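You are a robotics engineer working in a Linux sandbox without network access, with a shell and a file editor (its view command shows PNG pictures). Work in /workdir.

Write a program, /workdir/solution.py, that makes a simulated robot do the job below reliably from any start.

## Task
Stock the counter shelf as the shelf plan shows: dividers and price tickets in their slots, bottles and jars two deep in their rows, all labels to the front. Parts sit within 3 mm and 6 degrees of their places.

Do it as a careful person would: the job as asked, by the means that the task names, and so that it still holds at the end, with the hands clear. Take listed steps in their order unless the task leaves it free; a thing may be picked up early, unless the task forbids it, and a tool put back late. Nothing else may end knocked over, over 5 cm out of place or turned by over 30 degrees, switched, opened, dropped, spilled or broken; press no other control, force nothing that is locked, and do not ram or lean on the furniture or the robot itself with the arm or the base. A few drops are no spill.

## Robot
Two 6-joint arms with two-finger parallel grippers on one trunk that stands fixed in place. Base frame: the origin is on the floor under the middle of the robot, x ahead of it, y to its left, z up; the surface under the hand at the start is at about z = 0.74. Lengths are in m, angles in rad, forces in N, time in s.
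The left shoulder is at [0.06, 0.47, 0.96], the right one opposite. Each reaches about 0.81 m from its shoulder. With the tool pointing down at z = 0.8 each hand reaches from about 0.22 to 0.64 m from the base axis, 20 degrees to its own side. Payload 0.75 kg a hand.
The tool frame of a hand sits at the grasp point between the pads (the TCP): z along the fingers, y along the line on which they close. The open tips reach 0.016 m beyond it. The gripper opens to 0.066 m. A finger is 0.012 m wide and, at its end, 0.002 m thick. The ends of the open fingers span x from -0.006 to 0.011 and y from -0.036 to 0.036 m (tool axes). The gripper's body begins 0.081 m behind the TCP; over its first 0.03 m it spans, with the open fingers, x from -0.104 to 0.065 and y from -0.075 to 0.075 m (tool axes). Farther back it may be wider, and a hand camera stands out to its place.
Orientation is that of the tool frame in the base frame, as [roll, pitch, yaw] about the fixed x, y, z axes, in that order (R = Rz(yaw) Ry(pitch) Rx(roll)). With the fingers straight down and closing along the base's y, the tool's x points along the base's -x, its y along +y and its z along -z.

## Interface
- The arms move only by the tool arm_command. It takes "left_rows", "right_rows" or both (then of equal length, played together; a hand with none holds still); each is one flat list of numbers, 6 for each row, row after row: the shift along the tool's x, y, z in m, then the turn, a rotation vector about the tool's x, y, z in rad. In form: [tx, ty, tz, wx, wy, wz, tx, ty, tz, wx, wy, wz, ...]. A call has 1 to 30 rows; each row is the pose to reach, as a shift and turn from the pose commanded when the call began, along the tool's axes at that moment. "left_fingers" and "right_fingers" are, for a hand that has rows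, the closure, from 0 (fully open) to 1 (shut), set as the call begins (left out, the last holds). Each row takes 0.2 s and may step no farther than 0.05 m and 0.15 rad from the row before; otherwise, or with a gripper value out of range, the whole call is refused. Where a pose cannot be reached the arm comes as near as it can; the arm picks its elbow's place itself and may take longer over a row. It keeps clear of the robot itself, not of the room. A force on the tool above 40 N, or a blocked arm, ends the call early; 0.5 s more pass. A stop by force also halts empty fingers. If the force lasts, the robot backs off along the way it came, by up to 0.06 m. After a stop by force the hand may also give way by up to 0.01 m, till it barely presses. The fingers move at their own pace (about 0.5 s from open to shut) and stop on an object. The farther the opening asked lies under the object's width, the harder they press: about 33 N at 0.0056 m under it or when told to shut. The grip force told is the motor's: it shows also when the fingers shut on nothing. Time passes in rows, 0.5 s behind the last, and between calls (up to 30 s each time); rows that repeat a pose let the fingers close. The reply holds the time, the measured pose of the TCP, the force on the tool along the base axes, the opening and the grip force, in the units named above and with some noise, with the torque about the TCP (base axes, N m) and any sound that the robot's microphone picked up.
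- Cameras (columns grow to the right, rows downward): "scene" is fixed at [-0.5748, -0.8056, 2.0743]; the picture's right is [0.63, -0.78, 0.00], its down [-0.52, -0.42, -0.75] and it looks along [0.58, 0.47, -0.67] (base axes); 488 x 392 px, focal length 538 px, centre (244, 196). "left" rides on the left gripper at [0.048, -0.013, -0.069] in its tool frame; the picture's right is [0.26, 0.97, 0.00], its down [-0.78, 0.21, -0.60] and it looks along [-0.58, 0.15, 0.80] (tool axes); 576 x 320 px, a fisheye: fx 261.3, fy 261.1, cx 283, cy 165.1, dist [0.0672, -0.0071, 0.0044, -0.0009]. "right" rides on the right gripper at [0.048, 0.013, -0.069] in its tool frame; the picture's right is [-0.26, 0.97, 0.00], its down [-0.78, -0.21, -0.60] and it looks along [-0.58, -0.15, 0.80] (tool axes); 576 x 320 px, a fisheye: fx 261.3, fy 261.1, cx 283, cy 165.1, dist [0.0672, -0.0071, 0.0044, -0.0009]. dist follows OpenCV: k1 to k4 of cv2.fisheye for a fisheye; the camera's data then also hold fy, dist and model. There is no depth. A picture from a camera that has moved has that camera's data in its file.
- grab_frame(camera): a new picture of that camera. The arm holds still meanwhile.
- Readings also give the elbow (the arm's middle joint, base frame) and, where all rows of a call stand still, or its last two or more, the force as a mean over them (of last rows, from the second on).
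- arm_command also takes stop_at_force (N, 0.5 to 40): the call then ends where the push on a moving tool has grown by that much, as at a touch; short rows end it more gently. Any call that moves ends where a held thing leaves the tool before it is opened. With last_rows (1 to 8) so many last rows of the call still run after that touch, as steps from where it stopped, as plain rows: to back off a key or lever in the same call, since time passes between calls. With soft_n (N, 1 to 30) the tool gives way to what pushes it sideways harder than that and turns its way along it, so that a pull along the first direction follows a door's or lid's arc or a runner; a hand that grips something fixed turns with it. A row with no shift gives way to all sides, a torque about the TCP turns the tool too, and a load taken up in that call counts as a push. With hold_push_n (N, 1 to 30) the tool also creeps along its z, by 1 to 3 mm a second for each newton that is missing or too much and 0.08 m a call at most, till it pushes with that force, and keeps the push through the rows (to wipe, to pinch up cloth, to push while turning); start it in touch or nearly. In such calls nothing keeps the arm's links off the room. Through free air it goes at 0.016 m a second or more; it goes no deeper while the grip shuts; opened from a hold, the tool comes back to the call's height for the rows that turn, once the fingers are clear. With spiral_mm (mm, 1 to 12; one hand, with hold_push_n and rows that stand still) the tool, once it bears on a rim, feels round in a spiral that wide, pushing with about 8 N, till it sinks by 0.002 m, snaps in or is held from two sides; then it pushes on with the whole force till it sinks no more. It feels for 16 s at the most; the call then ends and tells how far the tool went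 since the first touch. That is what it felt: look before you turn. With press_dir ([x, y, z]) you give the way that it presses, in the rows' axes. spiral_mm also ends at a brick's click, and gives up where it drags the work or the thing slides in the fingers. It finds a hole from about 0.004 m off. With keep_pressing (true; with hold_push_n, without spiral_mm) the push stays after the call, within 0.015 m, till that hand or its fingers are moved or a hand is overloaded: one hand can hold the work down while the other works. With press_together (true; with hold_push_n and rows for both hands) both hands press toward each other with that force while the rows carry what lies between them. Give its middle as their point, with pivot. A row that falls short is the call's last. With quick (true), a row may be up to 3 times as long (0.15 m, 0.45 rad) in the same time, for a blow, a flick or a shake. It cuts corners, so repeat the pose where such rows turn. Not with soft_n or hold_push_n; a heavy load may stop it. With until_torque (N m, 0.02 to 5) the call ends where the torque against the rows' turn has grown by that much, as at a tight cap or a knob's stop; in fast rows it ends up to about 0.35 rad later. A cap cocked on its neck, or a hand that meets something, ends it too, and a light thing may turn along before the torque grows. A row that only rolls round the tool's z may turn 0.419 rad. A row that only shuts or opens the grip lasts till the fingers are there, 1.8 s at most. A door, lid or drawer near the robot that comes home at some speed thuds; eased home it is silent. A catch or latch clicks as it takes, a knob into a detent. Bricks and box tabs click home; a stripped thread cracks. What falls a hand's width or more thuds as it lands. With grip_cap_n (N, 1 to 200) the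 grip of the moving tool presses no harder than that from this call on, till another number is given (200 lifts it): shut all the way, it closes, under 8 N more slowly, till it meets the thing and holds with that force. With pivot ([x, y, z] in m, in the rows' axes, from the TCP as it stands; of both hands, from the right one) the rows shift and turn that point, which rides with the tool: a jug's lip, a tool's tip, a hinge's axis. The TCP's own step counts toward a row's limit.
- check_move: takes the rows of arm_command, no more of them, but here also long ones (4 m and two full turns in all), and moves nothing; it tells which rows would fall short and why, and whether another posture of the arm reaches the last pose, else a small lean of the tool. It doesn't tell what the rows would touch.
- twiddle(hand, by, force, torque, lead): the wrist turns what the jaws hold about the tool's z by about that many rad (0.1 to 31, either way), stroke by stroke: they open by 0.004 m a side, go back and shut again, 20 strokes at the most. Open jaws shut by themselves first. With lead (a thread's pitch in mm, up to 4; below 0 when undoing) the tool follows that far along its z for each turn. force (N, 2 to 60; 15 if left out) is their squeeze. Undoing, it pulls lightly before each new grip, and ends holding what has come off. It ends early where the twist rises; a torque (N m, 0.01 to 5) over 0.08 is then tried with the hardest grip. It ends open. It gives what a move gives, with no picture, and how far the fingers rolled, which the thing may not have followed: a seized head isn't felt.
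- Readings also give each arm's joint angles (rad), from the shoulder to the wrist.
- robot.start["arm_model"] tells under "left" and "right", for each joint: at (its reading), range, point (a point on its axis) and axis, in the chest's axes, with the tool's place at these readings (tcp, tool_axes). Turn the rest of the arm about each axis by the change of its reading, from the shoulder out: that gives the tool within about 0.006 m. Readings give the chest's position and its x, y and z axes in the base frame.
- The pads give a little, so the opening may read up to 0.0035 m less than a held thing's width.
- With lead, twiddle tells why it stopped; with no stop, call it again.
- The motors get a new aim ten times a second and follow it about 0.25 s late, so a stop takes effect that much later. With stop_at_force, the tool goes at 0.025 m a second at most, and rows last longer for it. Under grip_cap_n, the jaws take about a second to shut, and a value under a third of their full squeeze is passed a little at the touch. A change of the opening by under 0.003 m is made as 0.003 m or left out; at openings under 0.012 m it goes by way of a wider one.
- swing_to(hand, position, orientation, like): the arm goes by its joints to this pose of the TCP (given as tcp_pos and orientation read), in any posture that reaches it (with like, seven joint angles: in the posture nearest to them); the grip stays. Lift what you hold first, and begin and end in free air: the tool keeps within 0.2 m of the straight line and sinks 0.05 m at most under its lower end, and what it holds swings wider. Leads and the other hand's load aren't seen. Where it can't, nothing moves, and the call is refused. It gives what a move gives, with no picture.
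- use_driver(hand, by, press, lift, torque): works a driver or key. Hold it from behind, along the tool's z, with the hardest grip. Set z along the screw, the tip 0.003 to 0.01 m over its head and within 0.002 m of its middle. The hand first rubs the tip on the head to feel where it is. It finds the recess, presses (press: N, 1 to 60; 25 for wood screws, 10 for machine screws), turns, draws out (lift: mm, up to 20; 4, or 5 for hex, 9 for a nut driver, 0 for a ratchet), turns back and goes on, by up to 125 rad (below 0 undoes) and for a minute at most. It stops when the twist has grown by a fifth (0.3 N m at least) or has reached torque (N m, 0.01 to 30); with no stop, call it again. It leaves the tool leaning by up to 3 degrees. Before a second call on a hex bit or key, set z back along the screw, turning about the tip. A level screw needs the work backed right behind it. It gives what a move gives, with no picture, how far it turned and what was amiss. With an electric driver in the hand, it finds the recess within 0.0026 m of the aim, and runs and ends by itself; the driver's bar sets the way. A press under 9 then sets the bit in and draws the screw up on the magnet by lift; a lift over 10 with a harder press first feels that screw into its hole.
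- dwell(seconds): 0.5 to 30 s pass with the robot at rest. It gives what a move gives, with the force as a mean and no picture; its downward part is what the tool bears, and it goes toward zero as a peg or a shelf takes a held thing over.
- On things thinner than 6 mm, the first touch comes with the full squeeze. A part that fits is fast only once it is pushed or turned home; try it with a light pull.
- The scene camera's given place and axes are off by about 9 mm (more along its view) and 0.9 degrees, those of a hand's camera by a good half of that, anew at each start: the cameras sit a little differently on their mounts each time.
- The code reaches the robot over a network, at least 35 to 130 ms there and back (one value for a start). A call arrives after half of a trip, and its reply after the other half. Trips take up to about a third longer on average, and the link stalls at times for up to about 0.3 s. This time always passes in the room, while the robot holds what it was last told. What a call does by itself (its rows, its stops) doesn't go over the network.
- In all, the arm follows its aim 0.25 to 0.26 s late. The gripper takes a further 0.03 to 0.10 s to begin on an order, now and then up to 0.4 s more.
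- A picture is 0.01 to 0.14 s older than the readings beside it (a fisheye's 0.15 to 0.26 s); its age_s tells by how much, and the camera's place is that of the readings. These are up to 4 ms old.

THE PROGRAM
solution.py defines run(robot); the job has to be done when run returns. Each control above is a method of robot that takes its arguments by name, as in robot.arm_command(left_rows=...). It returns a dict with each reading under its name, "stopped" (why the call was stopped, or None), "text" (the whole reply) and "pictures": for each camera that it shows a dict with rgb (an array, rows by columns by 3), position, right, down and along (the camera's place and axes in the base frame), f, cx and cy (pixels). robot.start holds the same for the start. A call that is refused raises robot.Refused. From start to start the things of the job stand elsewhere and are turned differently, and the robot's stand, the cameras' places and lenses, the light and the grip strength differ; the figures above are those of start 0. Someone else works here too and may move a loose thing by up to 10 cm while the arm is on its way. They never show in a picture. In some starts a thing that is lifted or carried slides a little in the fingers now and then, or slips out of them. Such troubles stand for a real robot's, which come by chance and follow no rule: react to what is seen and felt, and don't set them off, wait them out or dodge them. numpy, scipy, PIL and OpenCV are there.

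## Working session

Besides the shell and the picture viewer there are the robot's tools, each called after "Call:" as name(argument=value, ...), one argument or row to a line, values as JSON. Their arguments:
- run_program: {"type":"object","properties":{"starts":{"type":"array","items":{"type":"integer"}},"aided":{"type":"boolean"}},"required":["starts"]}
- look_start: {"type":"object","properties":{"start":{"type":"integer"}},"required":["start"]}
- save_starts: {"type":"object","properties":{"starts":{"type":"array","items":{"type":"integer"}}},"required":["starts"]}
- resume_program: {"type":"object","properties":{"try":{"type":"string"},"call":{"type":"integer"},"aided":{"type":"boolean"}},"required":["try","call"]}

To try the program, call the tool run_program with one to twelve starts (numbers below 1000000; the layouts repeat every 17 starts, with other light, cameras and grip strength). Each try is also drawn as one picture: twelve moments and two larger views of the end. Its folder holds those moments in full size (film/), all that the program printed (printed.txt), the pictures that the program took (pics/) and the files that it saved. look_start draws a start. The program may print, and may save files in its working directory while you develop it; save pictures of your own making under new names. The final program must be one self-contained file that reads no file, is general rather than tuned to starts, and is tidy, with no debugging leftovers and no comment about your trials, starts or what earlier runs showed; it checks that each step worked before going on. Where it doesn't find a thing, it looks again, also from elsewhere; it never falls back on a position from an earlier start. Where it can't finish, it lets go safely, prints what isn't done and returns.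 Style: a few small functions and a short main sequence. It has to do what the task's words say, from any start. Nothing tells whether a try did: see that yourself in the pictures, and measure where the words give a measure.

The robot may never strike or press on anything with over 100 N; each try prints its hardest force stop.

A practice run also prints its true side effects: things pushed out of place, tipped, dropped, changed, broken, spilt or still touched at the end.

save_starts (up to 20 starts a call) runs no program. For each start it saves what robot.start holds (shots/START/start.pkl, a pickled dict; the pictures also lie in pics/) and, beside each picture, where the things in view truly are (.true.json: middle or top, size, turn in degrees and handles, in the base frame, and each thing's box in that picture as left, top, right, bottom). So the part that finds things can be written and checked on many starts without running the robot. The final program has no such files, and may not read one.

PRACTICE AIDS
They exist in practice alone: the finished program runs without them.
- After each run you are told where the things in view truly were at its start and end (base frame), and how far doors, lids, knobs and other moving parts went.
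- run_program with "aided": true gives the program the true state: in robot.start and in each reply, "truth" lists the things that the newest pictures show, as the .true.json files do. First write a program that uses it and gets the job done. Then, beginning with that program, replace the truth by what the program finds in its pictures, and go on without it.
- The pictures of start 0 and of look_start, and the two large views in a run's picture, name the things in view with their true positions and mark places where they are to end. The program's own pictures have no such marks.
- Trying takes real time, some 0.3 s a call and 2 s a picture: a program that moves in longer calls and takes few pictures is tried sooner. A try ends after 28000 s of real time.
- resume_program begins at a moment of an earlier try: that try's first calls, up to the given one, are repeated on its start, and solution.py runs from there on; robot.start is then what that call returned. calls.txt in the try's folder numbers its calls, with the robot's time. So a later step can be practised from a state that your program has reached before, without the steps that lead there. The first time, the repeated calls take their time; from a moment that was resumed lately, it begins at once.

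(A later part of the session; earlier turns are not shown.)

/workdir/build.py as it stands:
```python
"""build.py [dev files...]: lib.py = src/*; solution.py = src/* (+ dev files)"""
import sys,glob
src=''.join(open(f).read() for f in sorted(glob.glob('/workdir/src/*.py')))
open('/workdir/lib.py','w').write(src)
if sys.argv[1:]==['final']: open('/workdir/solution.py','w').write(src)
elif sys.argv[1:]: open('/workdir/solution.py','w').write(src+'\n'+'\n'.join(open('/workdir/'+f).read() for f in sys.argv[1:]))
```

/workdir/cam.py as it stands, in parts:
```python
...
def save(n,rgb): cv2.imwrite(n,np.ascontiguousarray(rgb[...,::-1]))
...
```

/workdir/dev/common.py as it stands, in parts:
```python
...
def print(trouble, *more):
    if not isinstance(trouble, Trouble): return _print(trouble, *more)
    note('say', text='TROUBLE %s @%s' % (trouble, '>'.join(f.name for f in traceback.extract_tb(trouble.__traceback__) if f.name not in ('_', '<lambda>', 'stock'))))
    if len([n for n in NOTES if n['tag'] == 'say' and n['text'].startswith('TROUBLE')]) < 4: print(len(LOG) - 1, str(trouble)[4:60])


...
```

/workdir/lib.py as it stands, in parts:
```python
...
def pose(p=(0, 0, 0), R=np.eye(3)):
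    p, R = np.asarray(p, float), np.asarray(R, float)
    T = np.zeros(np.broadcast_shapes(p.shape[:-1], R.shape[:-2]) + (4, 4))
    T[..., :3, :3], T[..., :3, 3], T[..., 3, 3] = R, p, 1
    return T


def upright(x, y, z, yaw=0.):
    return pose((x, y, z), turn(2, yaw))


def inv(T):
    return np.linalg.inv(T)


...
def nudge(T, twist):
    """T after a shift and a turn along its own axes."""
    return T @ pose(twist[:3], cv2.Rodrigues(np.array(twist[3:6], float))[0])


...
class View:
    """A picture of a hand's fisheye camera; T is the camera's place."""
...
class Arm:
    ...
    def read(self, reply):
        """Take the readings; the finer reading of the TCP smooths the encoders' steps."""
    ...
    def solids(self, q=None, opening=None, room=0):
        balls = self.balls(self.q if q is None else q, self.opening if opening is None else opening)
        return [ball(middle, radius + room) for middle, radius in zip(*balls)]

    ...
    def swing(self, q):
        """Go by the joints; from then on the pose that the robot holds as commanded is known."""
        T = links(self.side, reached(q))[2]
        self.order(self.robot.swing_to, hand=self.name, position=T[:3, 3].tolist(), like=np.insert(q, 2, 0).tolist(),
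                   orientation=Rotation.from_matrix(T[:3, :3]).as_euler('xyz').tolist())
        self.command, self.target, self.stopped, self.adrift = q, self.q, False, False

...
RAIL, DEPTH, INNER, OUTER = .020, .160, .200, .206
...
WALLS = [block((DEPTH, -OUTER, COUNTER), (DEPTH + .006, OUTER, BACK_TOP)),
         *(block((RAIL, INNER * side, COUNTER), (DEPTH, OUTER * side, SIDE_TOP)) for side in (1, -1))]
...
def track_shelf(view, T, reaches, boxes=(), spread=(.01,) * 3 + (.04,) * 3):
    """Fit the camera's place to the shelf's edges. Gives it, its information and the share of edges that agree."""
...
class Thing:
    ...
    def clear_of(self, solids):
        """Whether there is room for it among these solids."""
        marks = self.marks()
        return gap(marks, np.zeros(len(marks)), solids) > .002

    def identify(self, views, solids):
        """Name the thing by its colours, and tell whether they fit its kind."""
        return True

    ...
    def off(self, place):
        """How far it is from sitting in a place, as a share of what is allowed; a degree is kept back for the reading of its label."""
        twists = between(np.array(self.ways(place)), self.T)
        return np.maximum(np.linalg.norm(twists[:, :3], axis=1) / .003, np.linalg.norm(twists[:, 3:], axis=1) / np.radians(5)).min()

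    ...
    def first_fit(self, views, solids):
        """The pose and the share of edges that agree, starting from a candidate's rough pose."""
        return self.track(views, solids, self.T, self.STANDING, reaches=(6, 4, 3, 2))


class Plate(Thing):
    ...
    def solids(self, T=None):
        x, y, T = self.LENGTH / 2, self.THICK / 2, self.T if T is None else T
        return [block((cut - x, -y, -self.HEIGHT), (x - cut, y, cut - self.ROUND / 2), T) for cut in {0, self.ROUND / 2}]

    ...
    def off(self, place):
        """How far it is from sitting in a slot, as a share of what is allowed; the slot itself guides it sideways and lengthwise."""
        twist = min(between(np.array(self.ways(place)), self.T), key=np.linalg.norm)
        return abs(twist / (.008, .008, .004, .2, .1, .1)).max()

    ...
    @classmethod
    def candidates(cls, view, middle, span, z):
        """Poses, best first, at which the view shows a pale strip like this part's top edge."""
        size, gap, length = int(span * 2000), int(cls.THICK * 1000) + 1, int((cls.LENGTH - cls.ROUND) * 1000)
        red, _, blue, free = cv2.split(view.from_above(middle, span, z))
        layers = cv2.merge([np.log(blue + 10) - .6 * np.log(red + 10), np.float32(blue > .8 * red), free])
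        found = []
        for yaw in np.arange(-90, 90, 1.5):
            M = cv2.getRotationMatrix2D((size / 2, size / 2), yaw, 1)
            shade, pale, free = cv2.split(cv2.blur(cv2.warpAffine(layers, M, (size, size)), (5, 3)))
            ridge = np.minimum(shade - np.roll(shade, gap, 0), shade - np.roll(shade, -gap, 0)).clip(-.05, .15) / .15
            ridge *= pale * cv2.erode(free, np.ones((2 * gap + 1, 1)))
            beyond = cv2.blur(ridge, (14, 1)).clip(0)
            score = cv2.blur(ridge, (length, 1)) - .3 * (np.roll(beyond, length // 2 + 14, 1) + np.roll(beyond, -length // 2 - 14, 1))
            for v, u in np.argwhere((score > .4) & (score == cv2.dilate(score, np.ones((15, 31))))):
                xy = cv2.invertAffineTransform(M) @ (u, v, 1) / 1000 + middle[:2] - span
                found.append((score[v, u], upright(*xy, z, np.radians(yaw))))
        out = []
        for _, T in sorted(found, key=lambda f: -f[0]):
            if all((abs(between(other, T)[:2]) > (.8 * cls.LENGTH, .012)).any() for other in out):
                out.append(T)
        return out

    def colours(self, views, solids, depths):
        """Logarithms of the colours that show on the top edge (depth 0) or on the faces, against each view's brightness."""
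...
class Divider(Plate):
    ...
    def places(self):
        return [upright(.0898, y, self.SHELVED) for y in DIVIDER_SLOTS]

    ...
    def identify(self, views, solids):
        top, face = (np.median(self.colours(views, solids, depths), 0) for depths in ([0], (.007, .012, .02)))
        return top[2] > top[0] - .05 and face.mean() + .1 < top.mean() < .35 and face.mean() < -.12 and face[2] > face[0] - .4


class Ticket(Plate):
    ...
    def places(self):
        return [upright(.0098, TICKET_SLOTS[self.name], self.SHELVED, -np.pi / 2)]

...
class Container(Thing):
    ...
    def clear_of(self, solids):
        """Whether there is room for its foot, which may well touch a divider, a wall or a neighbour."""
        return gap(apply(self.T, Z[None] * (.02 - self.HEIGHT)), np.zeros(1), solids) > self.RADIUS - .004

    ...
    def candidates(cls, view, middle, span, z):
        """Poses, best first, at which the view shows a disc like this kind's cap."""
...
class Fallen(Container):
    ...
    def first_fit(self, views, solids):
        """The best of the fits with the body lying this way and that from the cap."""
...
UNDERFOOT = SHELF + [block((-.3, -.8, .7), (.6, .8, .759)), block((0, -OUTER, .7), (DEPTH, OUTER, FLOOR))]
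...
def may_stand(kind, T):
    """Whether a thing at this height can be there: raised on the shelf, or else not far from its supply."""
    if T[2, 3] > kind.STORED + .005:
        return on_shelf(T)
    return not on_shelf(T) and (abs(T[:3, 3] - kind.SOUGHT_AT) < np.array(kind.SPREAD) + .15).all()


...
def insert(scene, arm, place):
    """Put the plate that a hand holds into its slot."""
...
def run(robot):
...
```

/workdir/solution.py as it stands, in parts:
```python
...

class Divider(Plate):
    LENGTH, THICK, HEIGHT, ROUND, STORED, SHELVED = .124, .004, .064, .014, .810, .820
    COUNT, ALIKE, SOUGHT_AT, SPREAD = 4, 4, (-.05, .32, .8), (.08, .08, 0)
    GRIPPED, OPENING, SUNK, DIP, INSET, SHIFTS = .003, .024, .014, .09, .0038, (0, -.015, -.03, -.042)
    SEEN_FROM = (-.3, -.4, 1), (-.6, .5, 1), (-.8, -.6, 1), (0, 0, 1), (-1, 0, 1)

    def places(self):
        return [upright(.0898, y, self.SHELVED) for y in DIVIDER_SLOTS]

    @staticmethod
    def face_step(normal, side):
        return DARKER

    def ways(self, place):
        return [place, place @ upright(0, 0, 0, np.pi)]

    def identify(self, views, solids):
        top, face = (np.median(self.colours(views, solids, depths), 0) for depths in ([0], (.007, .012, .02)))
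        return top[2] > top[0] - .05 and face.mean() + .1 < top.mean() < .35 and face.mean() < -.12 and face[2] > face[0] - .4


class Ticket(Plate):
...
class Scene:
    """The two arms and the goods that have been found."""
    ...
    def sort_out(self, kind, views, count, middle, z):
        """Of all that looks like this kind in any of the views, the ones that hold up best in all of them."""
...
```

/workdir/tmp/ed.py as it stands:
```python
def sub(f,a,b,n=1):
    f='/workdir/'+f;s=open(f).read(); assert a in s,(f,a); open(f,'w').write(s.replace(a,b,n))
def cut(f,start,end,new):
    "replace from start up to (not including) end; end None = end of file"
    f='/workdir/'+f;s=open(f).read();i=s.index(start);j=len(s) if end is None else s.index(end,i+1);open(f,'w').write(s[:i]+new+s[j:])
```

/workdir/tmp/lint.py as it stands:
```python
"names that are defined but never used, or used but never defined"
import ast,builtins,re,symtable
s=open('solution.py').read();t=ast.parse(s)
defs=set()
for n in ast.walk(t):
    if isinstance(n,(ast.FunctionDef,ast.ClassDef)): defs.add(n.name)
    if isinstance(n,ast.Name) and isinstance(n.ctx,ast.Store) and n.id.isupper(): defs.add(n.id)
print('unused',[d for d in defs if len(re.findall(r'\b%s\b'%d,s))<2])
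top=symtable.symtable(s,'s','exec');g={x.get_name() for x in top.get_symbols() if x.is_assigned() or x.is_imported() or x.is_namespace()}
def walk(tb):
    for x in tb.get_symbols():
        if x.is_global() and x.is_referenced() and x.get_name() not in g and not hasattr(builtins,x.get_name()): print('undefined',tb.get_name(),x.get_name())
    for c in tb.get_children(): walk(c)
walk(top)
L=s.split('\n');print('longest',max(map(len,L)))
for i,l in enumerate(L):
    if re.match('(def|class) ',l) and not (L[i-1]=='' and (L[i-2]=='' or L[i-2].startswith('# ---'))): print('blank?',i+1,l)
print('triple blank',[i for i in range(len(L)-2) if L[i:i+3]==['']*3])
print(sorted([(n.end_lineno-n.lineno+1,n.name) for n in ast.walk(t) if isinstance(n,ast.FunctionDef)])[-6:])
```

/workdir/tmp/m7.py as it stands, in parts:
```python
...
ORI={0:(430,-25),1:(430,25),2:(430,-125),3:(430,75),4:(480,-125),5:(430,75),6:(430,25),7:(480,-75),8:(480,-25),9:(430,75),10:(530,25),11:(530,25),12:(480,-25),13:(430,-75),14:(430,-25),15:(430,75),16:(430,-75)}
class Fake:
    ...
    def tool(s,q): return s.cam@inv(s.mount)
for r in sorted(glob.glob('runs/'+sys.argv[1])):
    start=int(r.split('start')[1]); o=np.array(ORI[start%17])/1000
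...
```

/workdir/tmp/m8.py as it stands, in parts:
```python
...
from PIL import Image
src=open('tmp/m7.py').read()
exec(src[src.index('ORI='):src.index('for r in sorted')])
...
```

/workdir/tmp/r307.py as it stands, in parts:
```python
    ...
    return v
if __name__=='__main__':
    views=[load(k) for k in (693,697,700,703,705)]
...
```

View /workdir/tmp/a.png

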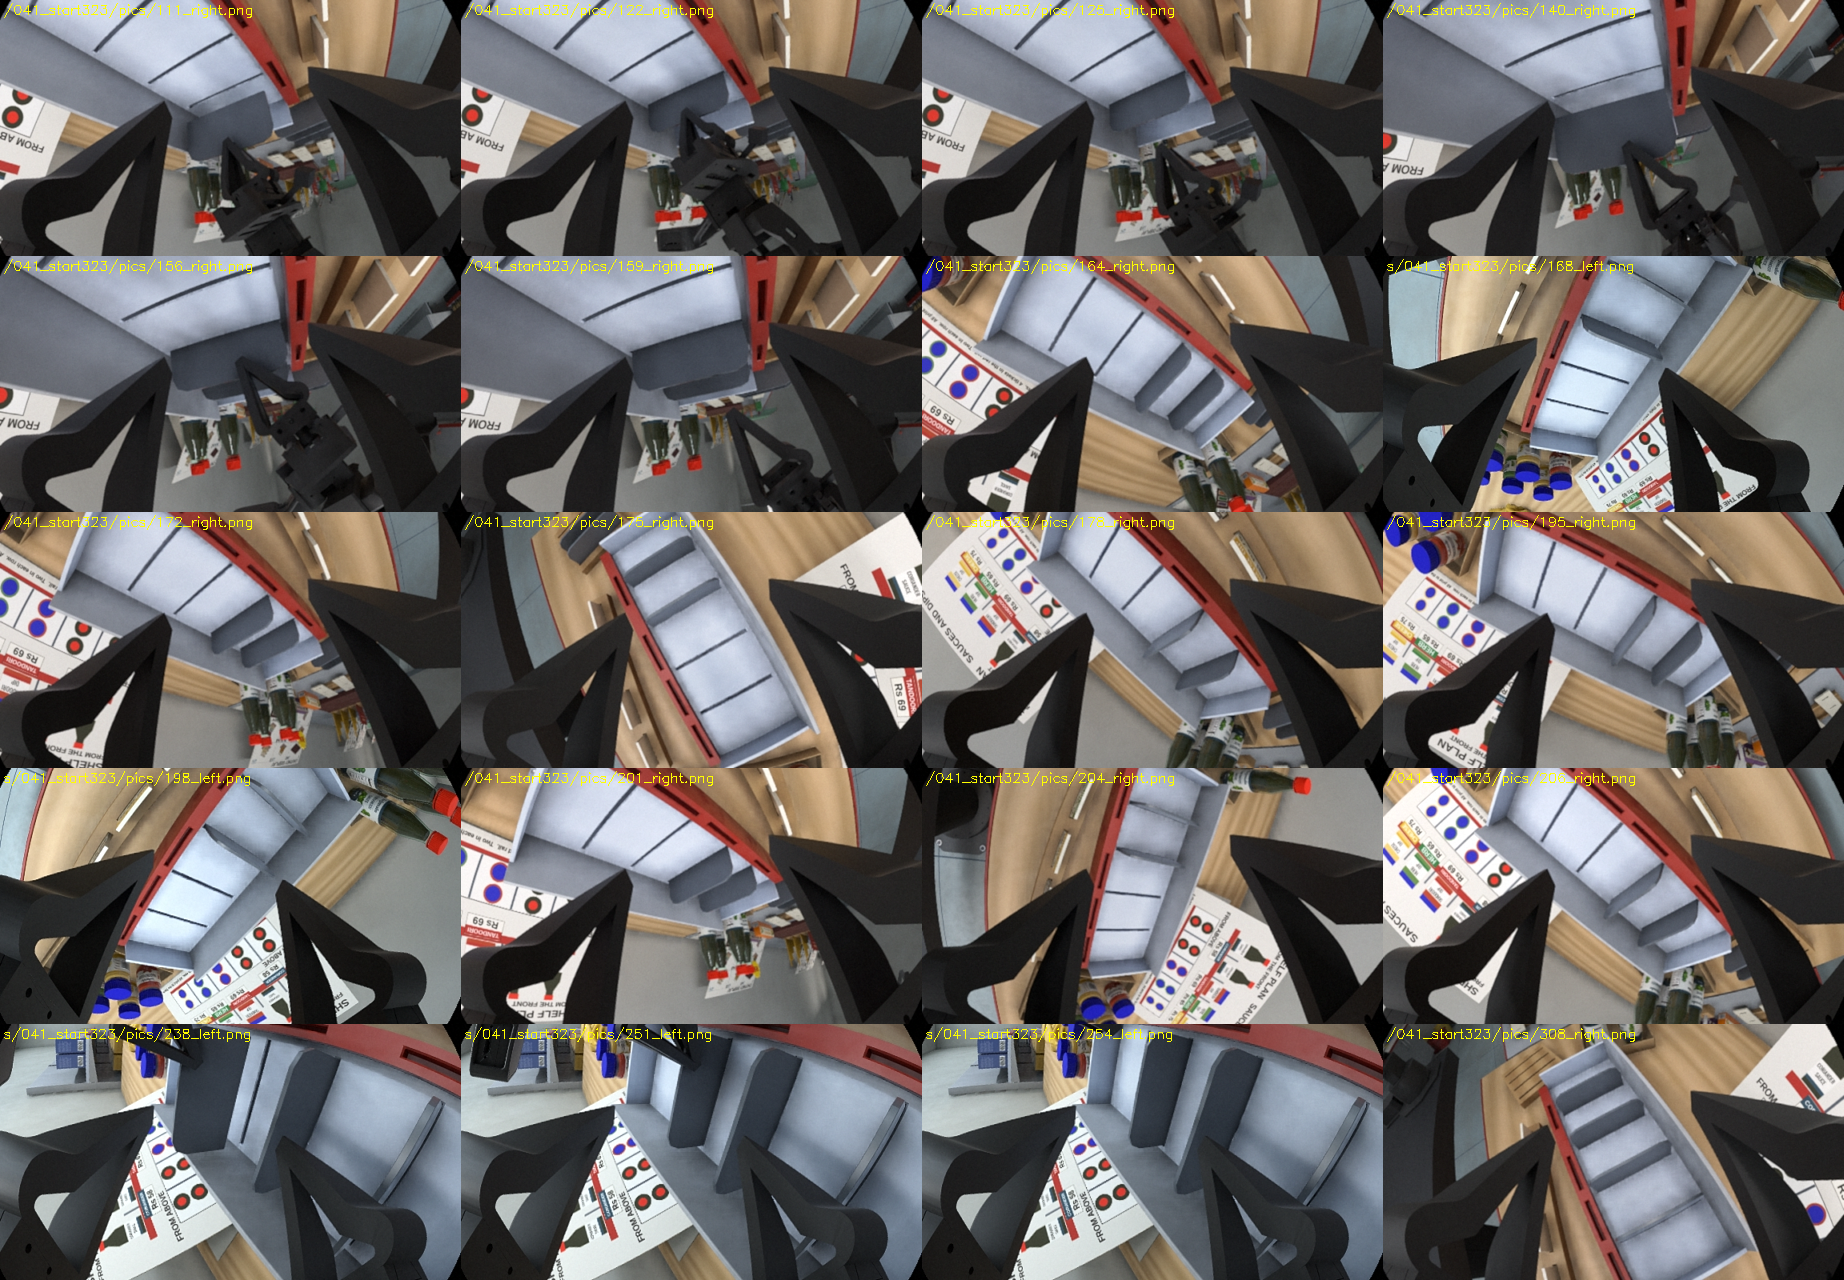

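```bash
cd /workdir && export OMP_NUM_THREADS=1 OPENBLAS_NUM_THREADS=1 && cat > tmp/r323.py <<'E'
import sys,glob,os,json
sys.path.insert(0,'.')
from lib import *
from PIL import Image
src=open('tmp/m7.py').read()
exec(src[src.index('ORI='):src.index('for r in sorted')])
def load(run,k,goods):
    o=np.array(ORI[int(run.split('start')[1])%17])/1000
    p=glob.glob('runs/%s/pics/%03d_*.png'%(run,k))[0]
    d=json.load(open(p[:-3]+'json')); d['rgb']=np.array(Image.open(p).convert('RGB'))
    R=np.c_[d['right'],d['down'],d['along']]; u,_,vt=np.linalg.svd(R)
    T=inv(upright(*o,0))@pose(d['position'],u@vt)
    v=View(d,Fake(1 if 'left' in p else -1,T))
    f='tmp/anch_%s_%d.npy'%(run,k)
    if os.path.exists(f): v.T=np.load(f); return v
    best=(-1,None)
    for rx in np.radians([-5,-2.5,0,2.5,5]):
        for ry in np.radians([-5,-2.5,0,2.5,5]):
            T1,_,sh=track_shelf(v,nudge(T,np.r_[0,0,0,rx,ry,0]),(8,5,3,2),goods)
            if sh>best[0]: best=(sh,T1)
    T1,_,sh=track_shelf(v,best[1],(3,2,2),goods); v.T=T1; np.save(f,T1)
    return v
if __name__=='__main__':
    D=[Divider(p) for p in Divider(None).places()]
    for ks,n in ((164,168,172),2),((164,168,172,175,178),2),((195,198,201,204,206),2),((308,311,314,316,320),4):
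        goods=[s for d in D[:n] for s in d.solids()]
        views=[load('041_start323',k,goods) for k in ks]; known=D[0].solids()
        print(ks,'candidates',[[np.round(T[:2,3],3).tolist() for T in Divider.candidates(v,np.array((DEPTH/2,0,.82)),.28,.82) if may_stand(Divider,T)] for v in views])
        for p in Divider(None).places()[1:]:
            t=Divider(p); t.T,sh=t.first_fit(views,UNDERFOOT+known)
            top, face = (np.median(t.colours(views, UNDERFOOT+known, depths), 0) for depths in ([0], (.007, .012, .02)))
            print('   slot',p[1,3],'share %.2f off %.2f'%(sh,t.off(p)),'id',t.identify(views,UNDERFOOT+known),'clear',t.clear_of(known+WALLS),np.round(top,2),np.round(face,2))
E
python3 tmp/r323.py; sleep 200; cat tmp/m8a.txt tmp/m8b.txt
```

```text
(164, 168, 172) candidates [[[0.104, -0.2]], [[0.179, 0.109]], [[0.1, -0.201]]]
   slot 0.04 share 0.66 off 0.12 id True clear True [-0.22 -0.14 -0.05] [-0.48 -0.4  -0.27]
   slot -0.04 share 0.17 off 0.19 id False clear True [0.34 0.39 0.48] [0.38 0.43 0.5 ]
   slot -0.12 share 0.22 off 0.44 id False clear True [0.   0.05 0.16] [0.39 0.45 0.52]
(164, 168, 172, 175, 178) candidates [[[0.104, -0.2]], [[0.179, 0.109]], [[0.1, -0.201]], [[0.096, -0.2], [0.166, 0.082]], [[0.098, 0.196]]]
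   slot 0.04 share 0.62 off 0.14 id True clear True [-0.22 -0.16 -0.06] [-0.43 -0.35 -0.23]
   slot -0.04 share 0.20 off 0.28 id False clear True [0.17 0.22 0.3 ] [0.38 0.43 0.5 ]
   slot -0.12 share 0.19 off 0.23 id False clear True [0.24 0.28 0.38] [0.32 0.37 0.45]
(195, 198, 201, 204, 206) candidates [[[0.1, -0.198]], [], [[0.096, -0.201]], [], [[0.1, -0.199]]]
   slot 0.04 share 0.59 off 0.08 id False clear True [-0.29 -0.23 -0.13] [-0.36 -0.29 -0.17]
   slot -0.04 share 0.17 off 0.39 id False clear True [-0.03  0.02  0.1 ] [0.37 0.4  0.47]
   slot -0.12 share 0.08 off 0.21 id False clear True [0.3  0.35 0.43] [0.39 0.42 0.48]
(308, 311, 314, 316, 320) candidates [[], [], [[0.1, -0.201]], [[0.098, -0.2], [0.167, 0.088]], [[0.099, 0.196], [0.107, -0.198]]]
   slot 0.04 share 0.59 off 0.40 id True clear True [-0.13 -0.08  0.01] [-0.42 -0.35 -0.23]
   slot -0.04 share 0.61 off 0.16 id True clear True [-0.16 -0.1  -0.01] [-0.44 -0.38 -0.26]
   slot -0.12 share 0.62 off 0.17 id True clear True [-0.17 -0.11 -0.04] [-0.5  -0.44 -0.32]
323 110 
   t front (+0.1,+0.2) 0.2 mm n=8  1030l:-1°(0.90) 974l:-1°(0.90) 1006r:+2°(0.85) 998l:-2°(0.83)
   h front (-0.1,-0.7) 0.7 mm n=8  977r:+2°(0.86) 1016l:-1°(0.86) 959l:-1°(0.85) 1033r:+1°(0.83)
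   c front (-0.2,-0.2) 0.2 mm n=8  1006r:-0°(0.86) 959l:-0°(0.79) 1016l:-0°(0.77) 1054r:+25°(0.62)
319 31 
   t front (+0.1,-1.2) 1.2 mm n=3  899r:+1°(0.58) 922r:+1°(0.57)
   h front (-0.9,+0.2) 0.9 mm n=8  
   c front (-0.5,+1.0) 1.1 mm n=5  
320 48 
   t front (+1.1,-1.3) 1.7 mm n=8  818l:-0°(0.83) 827r:-0°(0.76) 809r:-0°(0.75) 774r:-1°(0.70)
   h front (+0.1,-0.9) 0.9 mm n=8  818l:-1°(0.88) 774r:-0°(0.82) 812l:-0°(0.79) 809r:-0°(0.78)
   c front (-1.3,+1.1) 1.6 mm n=6  802r:-2°(0.68) 798l:-2°(0.67) 809r:-127°(0.58) 821r:-1°(0.53)
321 42 
   t front (-0.1,-1.2) 1.2 mm n=8  810r:-1°(0.86) 829r:-0°(0.85) 820l:-1°(0.80) 804r:-4°(0.58)
   h front (-1.7,+0.2) 1.7 mm n=8  820l:-0°(0.81) 702r:+1°(0.77) 698l:-0°(0.66) 758l:-0°(0.60)
   c front (-1.0,+1.5) 1.8 mm n=8  768l:+1°(0.59)
324 40 
   t front (-0.5,+0.8) 0.9 mm n=8  734r:-0°(0.68) 716r:+1°(0.64) 722r:-0°(0.63) 741r:-0°(0.61)
   h front (-0.3,+0.9) 0.9 mm n=8  653r:-2°(0.75) 610r:-2°(0.74) 687r:-2°(0.73) 741r:-2°(0.72)
   c front (-0.9,+0.3) 0.9 mm n=8  687r:-2°(0.58) 722r:-2°(0.56) 741r:-2°(0.53)
325 49 
   t front (+0.2,-0.8) 0.8 mm n=8  861l:-0°(0.74) 867l:+1°(0.58)
   h front (-1.1,+0.2) 1.1 mm n=8  867l:-5°(0.71)
   c front (-0.3,+1.2) 1.2 mm n=7  
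326 26 
   t front (-0.3,-1.6) 1.6 mm n=6  844l:-0°(0.79) 854r:-1°(0.71) 825l:-1°(0.65) 835r:-1°(0.64)
   h front (-0.7,+0.4) 0.8 mm n=8  844l:-2°(0.89) 764r:-1°(0.73) 729r:-1°(0.72) 835r:-2°(0.71)
   c front (-0.1,+0.5) 0.5 mm n=7  844l:-1°(0.74) 854r:-130°(0.57) 835r:-129°(0.56)
327 34 
   t front (-0.6,-0.3) 0.7 mm n=5  896r:+2°(0.69) 877r:+1°(0.66)
   h front (-0.4,+0.7) 0.8 mm n=8  809r:-1°(0.69) 896r:-0°(0.68) 845r:-0°(0.67) 877r:-0°(0.66)
   c front (-0.1,+1.7) 1.7 mm n=8  877r:-124°(0.50)
328 43 
   t front (-0.7,+1.9) 2.0 mm n=8  703r:+3°(0.73) 786r:-0°(0.72) 736r:+3°(0.70) 766r:+3°(0.66)
   h front (-0.6,+1.8) 1.9 mm n=8  669r:-0°(0.80) 766r:+3°(0.76) 710r:-1°(0.73) 792r:-1°(0.71)
   c front (+0.1,+0.5) 0.5 mm n=8  792r:-1°(0.69) 742r:-3°(0.67) 772r:-1°(0.66)
318 36 
   t front (-0.8,-0.4) 0.9 mm n=5  810l:-0°(0.72) 817l:-0°(0.64)
   h front (-0.2,-0.6) 0.6 mm n=8  817l:-1°(0.77) 774r:-2°(0.62) 701r:-0°(0.62) 807r:-2°(0.58)
   c front (-1.1,+0.2) 1.2 mm n=8  772r:+2°(0.63) 817l:-1°(0.55)
```

```bash
cd /workdir && export OMP_NUM_THREADS=1 OPENBLAS_NUM_THREADS=1 && tail -4 tmp/m8a.txt; tail -4 tmp/m8b.txt; python3 - <<'E'
import sys,glob; sys.path.insert(0,'tmp')
from ed import *
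f=[p for p in glob.glob('src/*.py') if 'class Divider' in open(p).read()][0]
sub(f,'''        return [place, place @ upright(0, 0, 0, np.pi)]
''','''        return [place, place @ upright(0, 0, 0, np.pi)]

    @classmethod
    def candidates(cls, view, middle, span, z):
        """Against the shelf's floor its top edge does not look pale, so there the slots are tried as well."""
        return (cls(None).places() if z == cls.SHELVED else []) + super().candidates(view, middle, span, z)
''')
E
python3 build.py && python3 build.py final && python3 tmp/lint.py; diff tmp/final_041.py solution.py
cat > tmp/r323b.py <<'E'
import sys; sys.path.insert(0,'tmp')
from r323 import *
sc=Scene.__new__(Scene); sc.vacated={Jar:[],Bottle:[]}
D=[Divider(p) for p in Divider(None).places()]; mid=np.array((DEPTH/2,0,.82))
show=lambda out:[(round(float(t.T[1,3]),3),round(float(min(map(t.off,t.places()))),2)) for t in out]
for ks,n,kn in ((164,168,172),2,[0]),((164,168,172,175,178),2,[0]),((195,198,201,204,206),2,[0]),((308,311,314,316,320),4,[0,2,3]),((164,168,172),2,[0,1]):
    goods=[s for d in D[:n] for s in d.solids()]; sc.things=[D[i] for i in kn]
    print(ks,kn,show(sc.sort_out(Divider,[load('041_start323',k,goods) for k in ks],4-len(kn),mid,Divider.SHELVED)),flush=True)
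sc.things=[]
for s in 318,319,320,321,322,324,325,326,327,328:
    run='041_start%d'%s
    ks=sorted({int(os.path.basename(p).split('_')[0]) for p in glob.glob('runs/%s/pics/*t.png'%run)})
    print(s,'empty shelf',[show(sc.sort_out(Divider,[load(run,k,[]) for k in kk],4,mid,Divider.SHELVED)) for kk in (ks[3:4],ks[3:6],ks[11:14])],flush=True)
E
python3 tmp/r323b.py
```

```text
322 25 
   t front (+0.1,-1.6) 1.6 mm n=6  788r:-1°(0.78) 807r:-1°(0.77) 758r:-0°(0.71) 791l:-1°(0.61)
   h front (-1.5,-0.1) 1.5 mm n=8  758r:-1°(0.80) 807r:-2°(0.77) 788r:-2°(0.71) 798l:-2°(0.60)
   c front (-1.1,-1.7) 2.0 mm n=3  805r:-0°(0.56) 788r:-132°(0.54) 807r:-132°(0.52)
318 36 
   t front (-0.8,-0.4) 0.9 mm n=5  810l:-0°(0.72) 817l:-0°(0.64)
   h front (-0.2,-0.6) 0.6 mm n=8  817l:-1°(0.77) 774r:-2°(0.62) 701r:-0°(0.62) 807r:-2°(0.58)
   c front (-1.1,+0.2) 1.2 mm n=8  772r:+2°(0.63) 817l:-1°(0.55)
unused ['__str__', 'run']
longest 162
triple blank []
[(25, 'calibrate'), (25, 'face'), (25, 'move_container'), (25, 'plan_standing_up'), (28, 'slide_in'), (39, 'plan_container')]
1031a1032,1036
>     @classmethod
>     def candidates(cls, view, middle, span, z):
>         """Against the shelf's floor its top edge does not look pale, so there the slots are tried as well."""
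>         return (cls(None).places() if z == cls.SHELVED else []) + super().candidates(view, middle, span, z)
> 
(164, 168, 172) [0] [(0.04, 0.12)]
(164, 168, 172, 175, 178) [0] [(0.04, 0.14)]
(195, 198, 201, 204, 206) [0] []
(308, 311, 314, 316, 320) [0, 2, 3] [(0.04, 0.4)]
(164, 168, 172) [0, 1] []
318 empty shelf [[], [], []]
319 empty shelf [[], [], []]
320 empty shelf [[], [], []]
321 empty shelf [[], [], []]
322 empty shelf [[], [], []]
324 empty shelf [[], [], []]
325 empty shelf [[], [], []]
326 empty shelf [[], [], []]
327 empty shelf [[], [], []]
328 empty shelf [[], [], []]
```

```bash
cd /workdir && cp solution.py tmp/final_042.py
```

```text
(no output)
```

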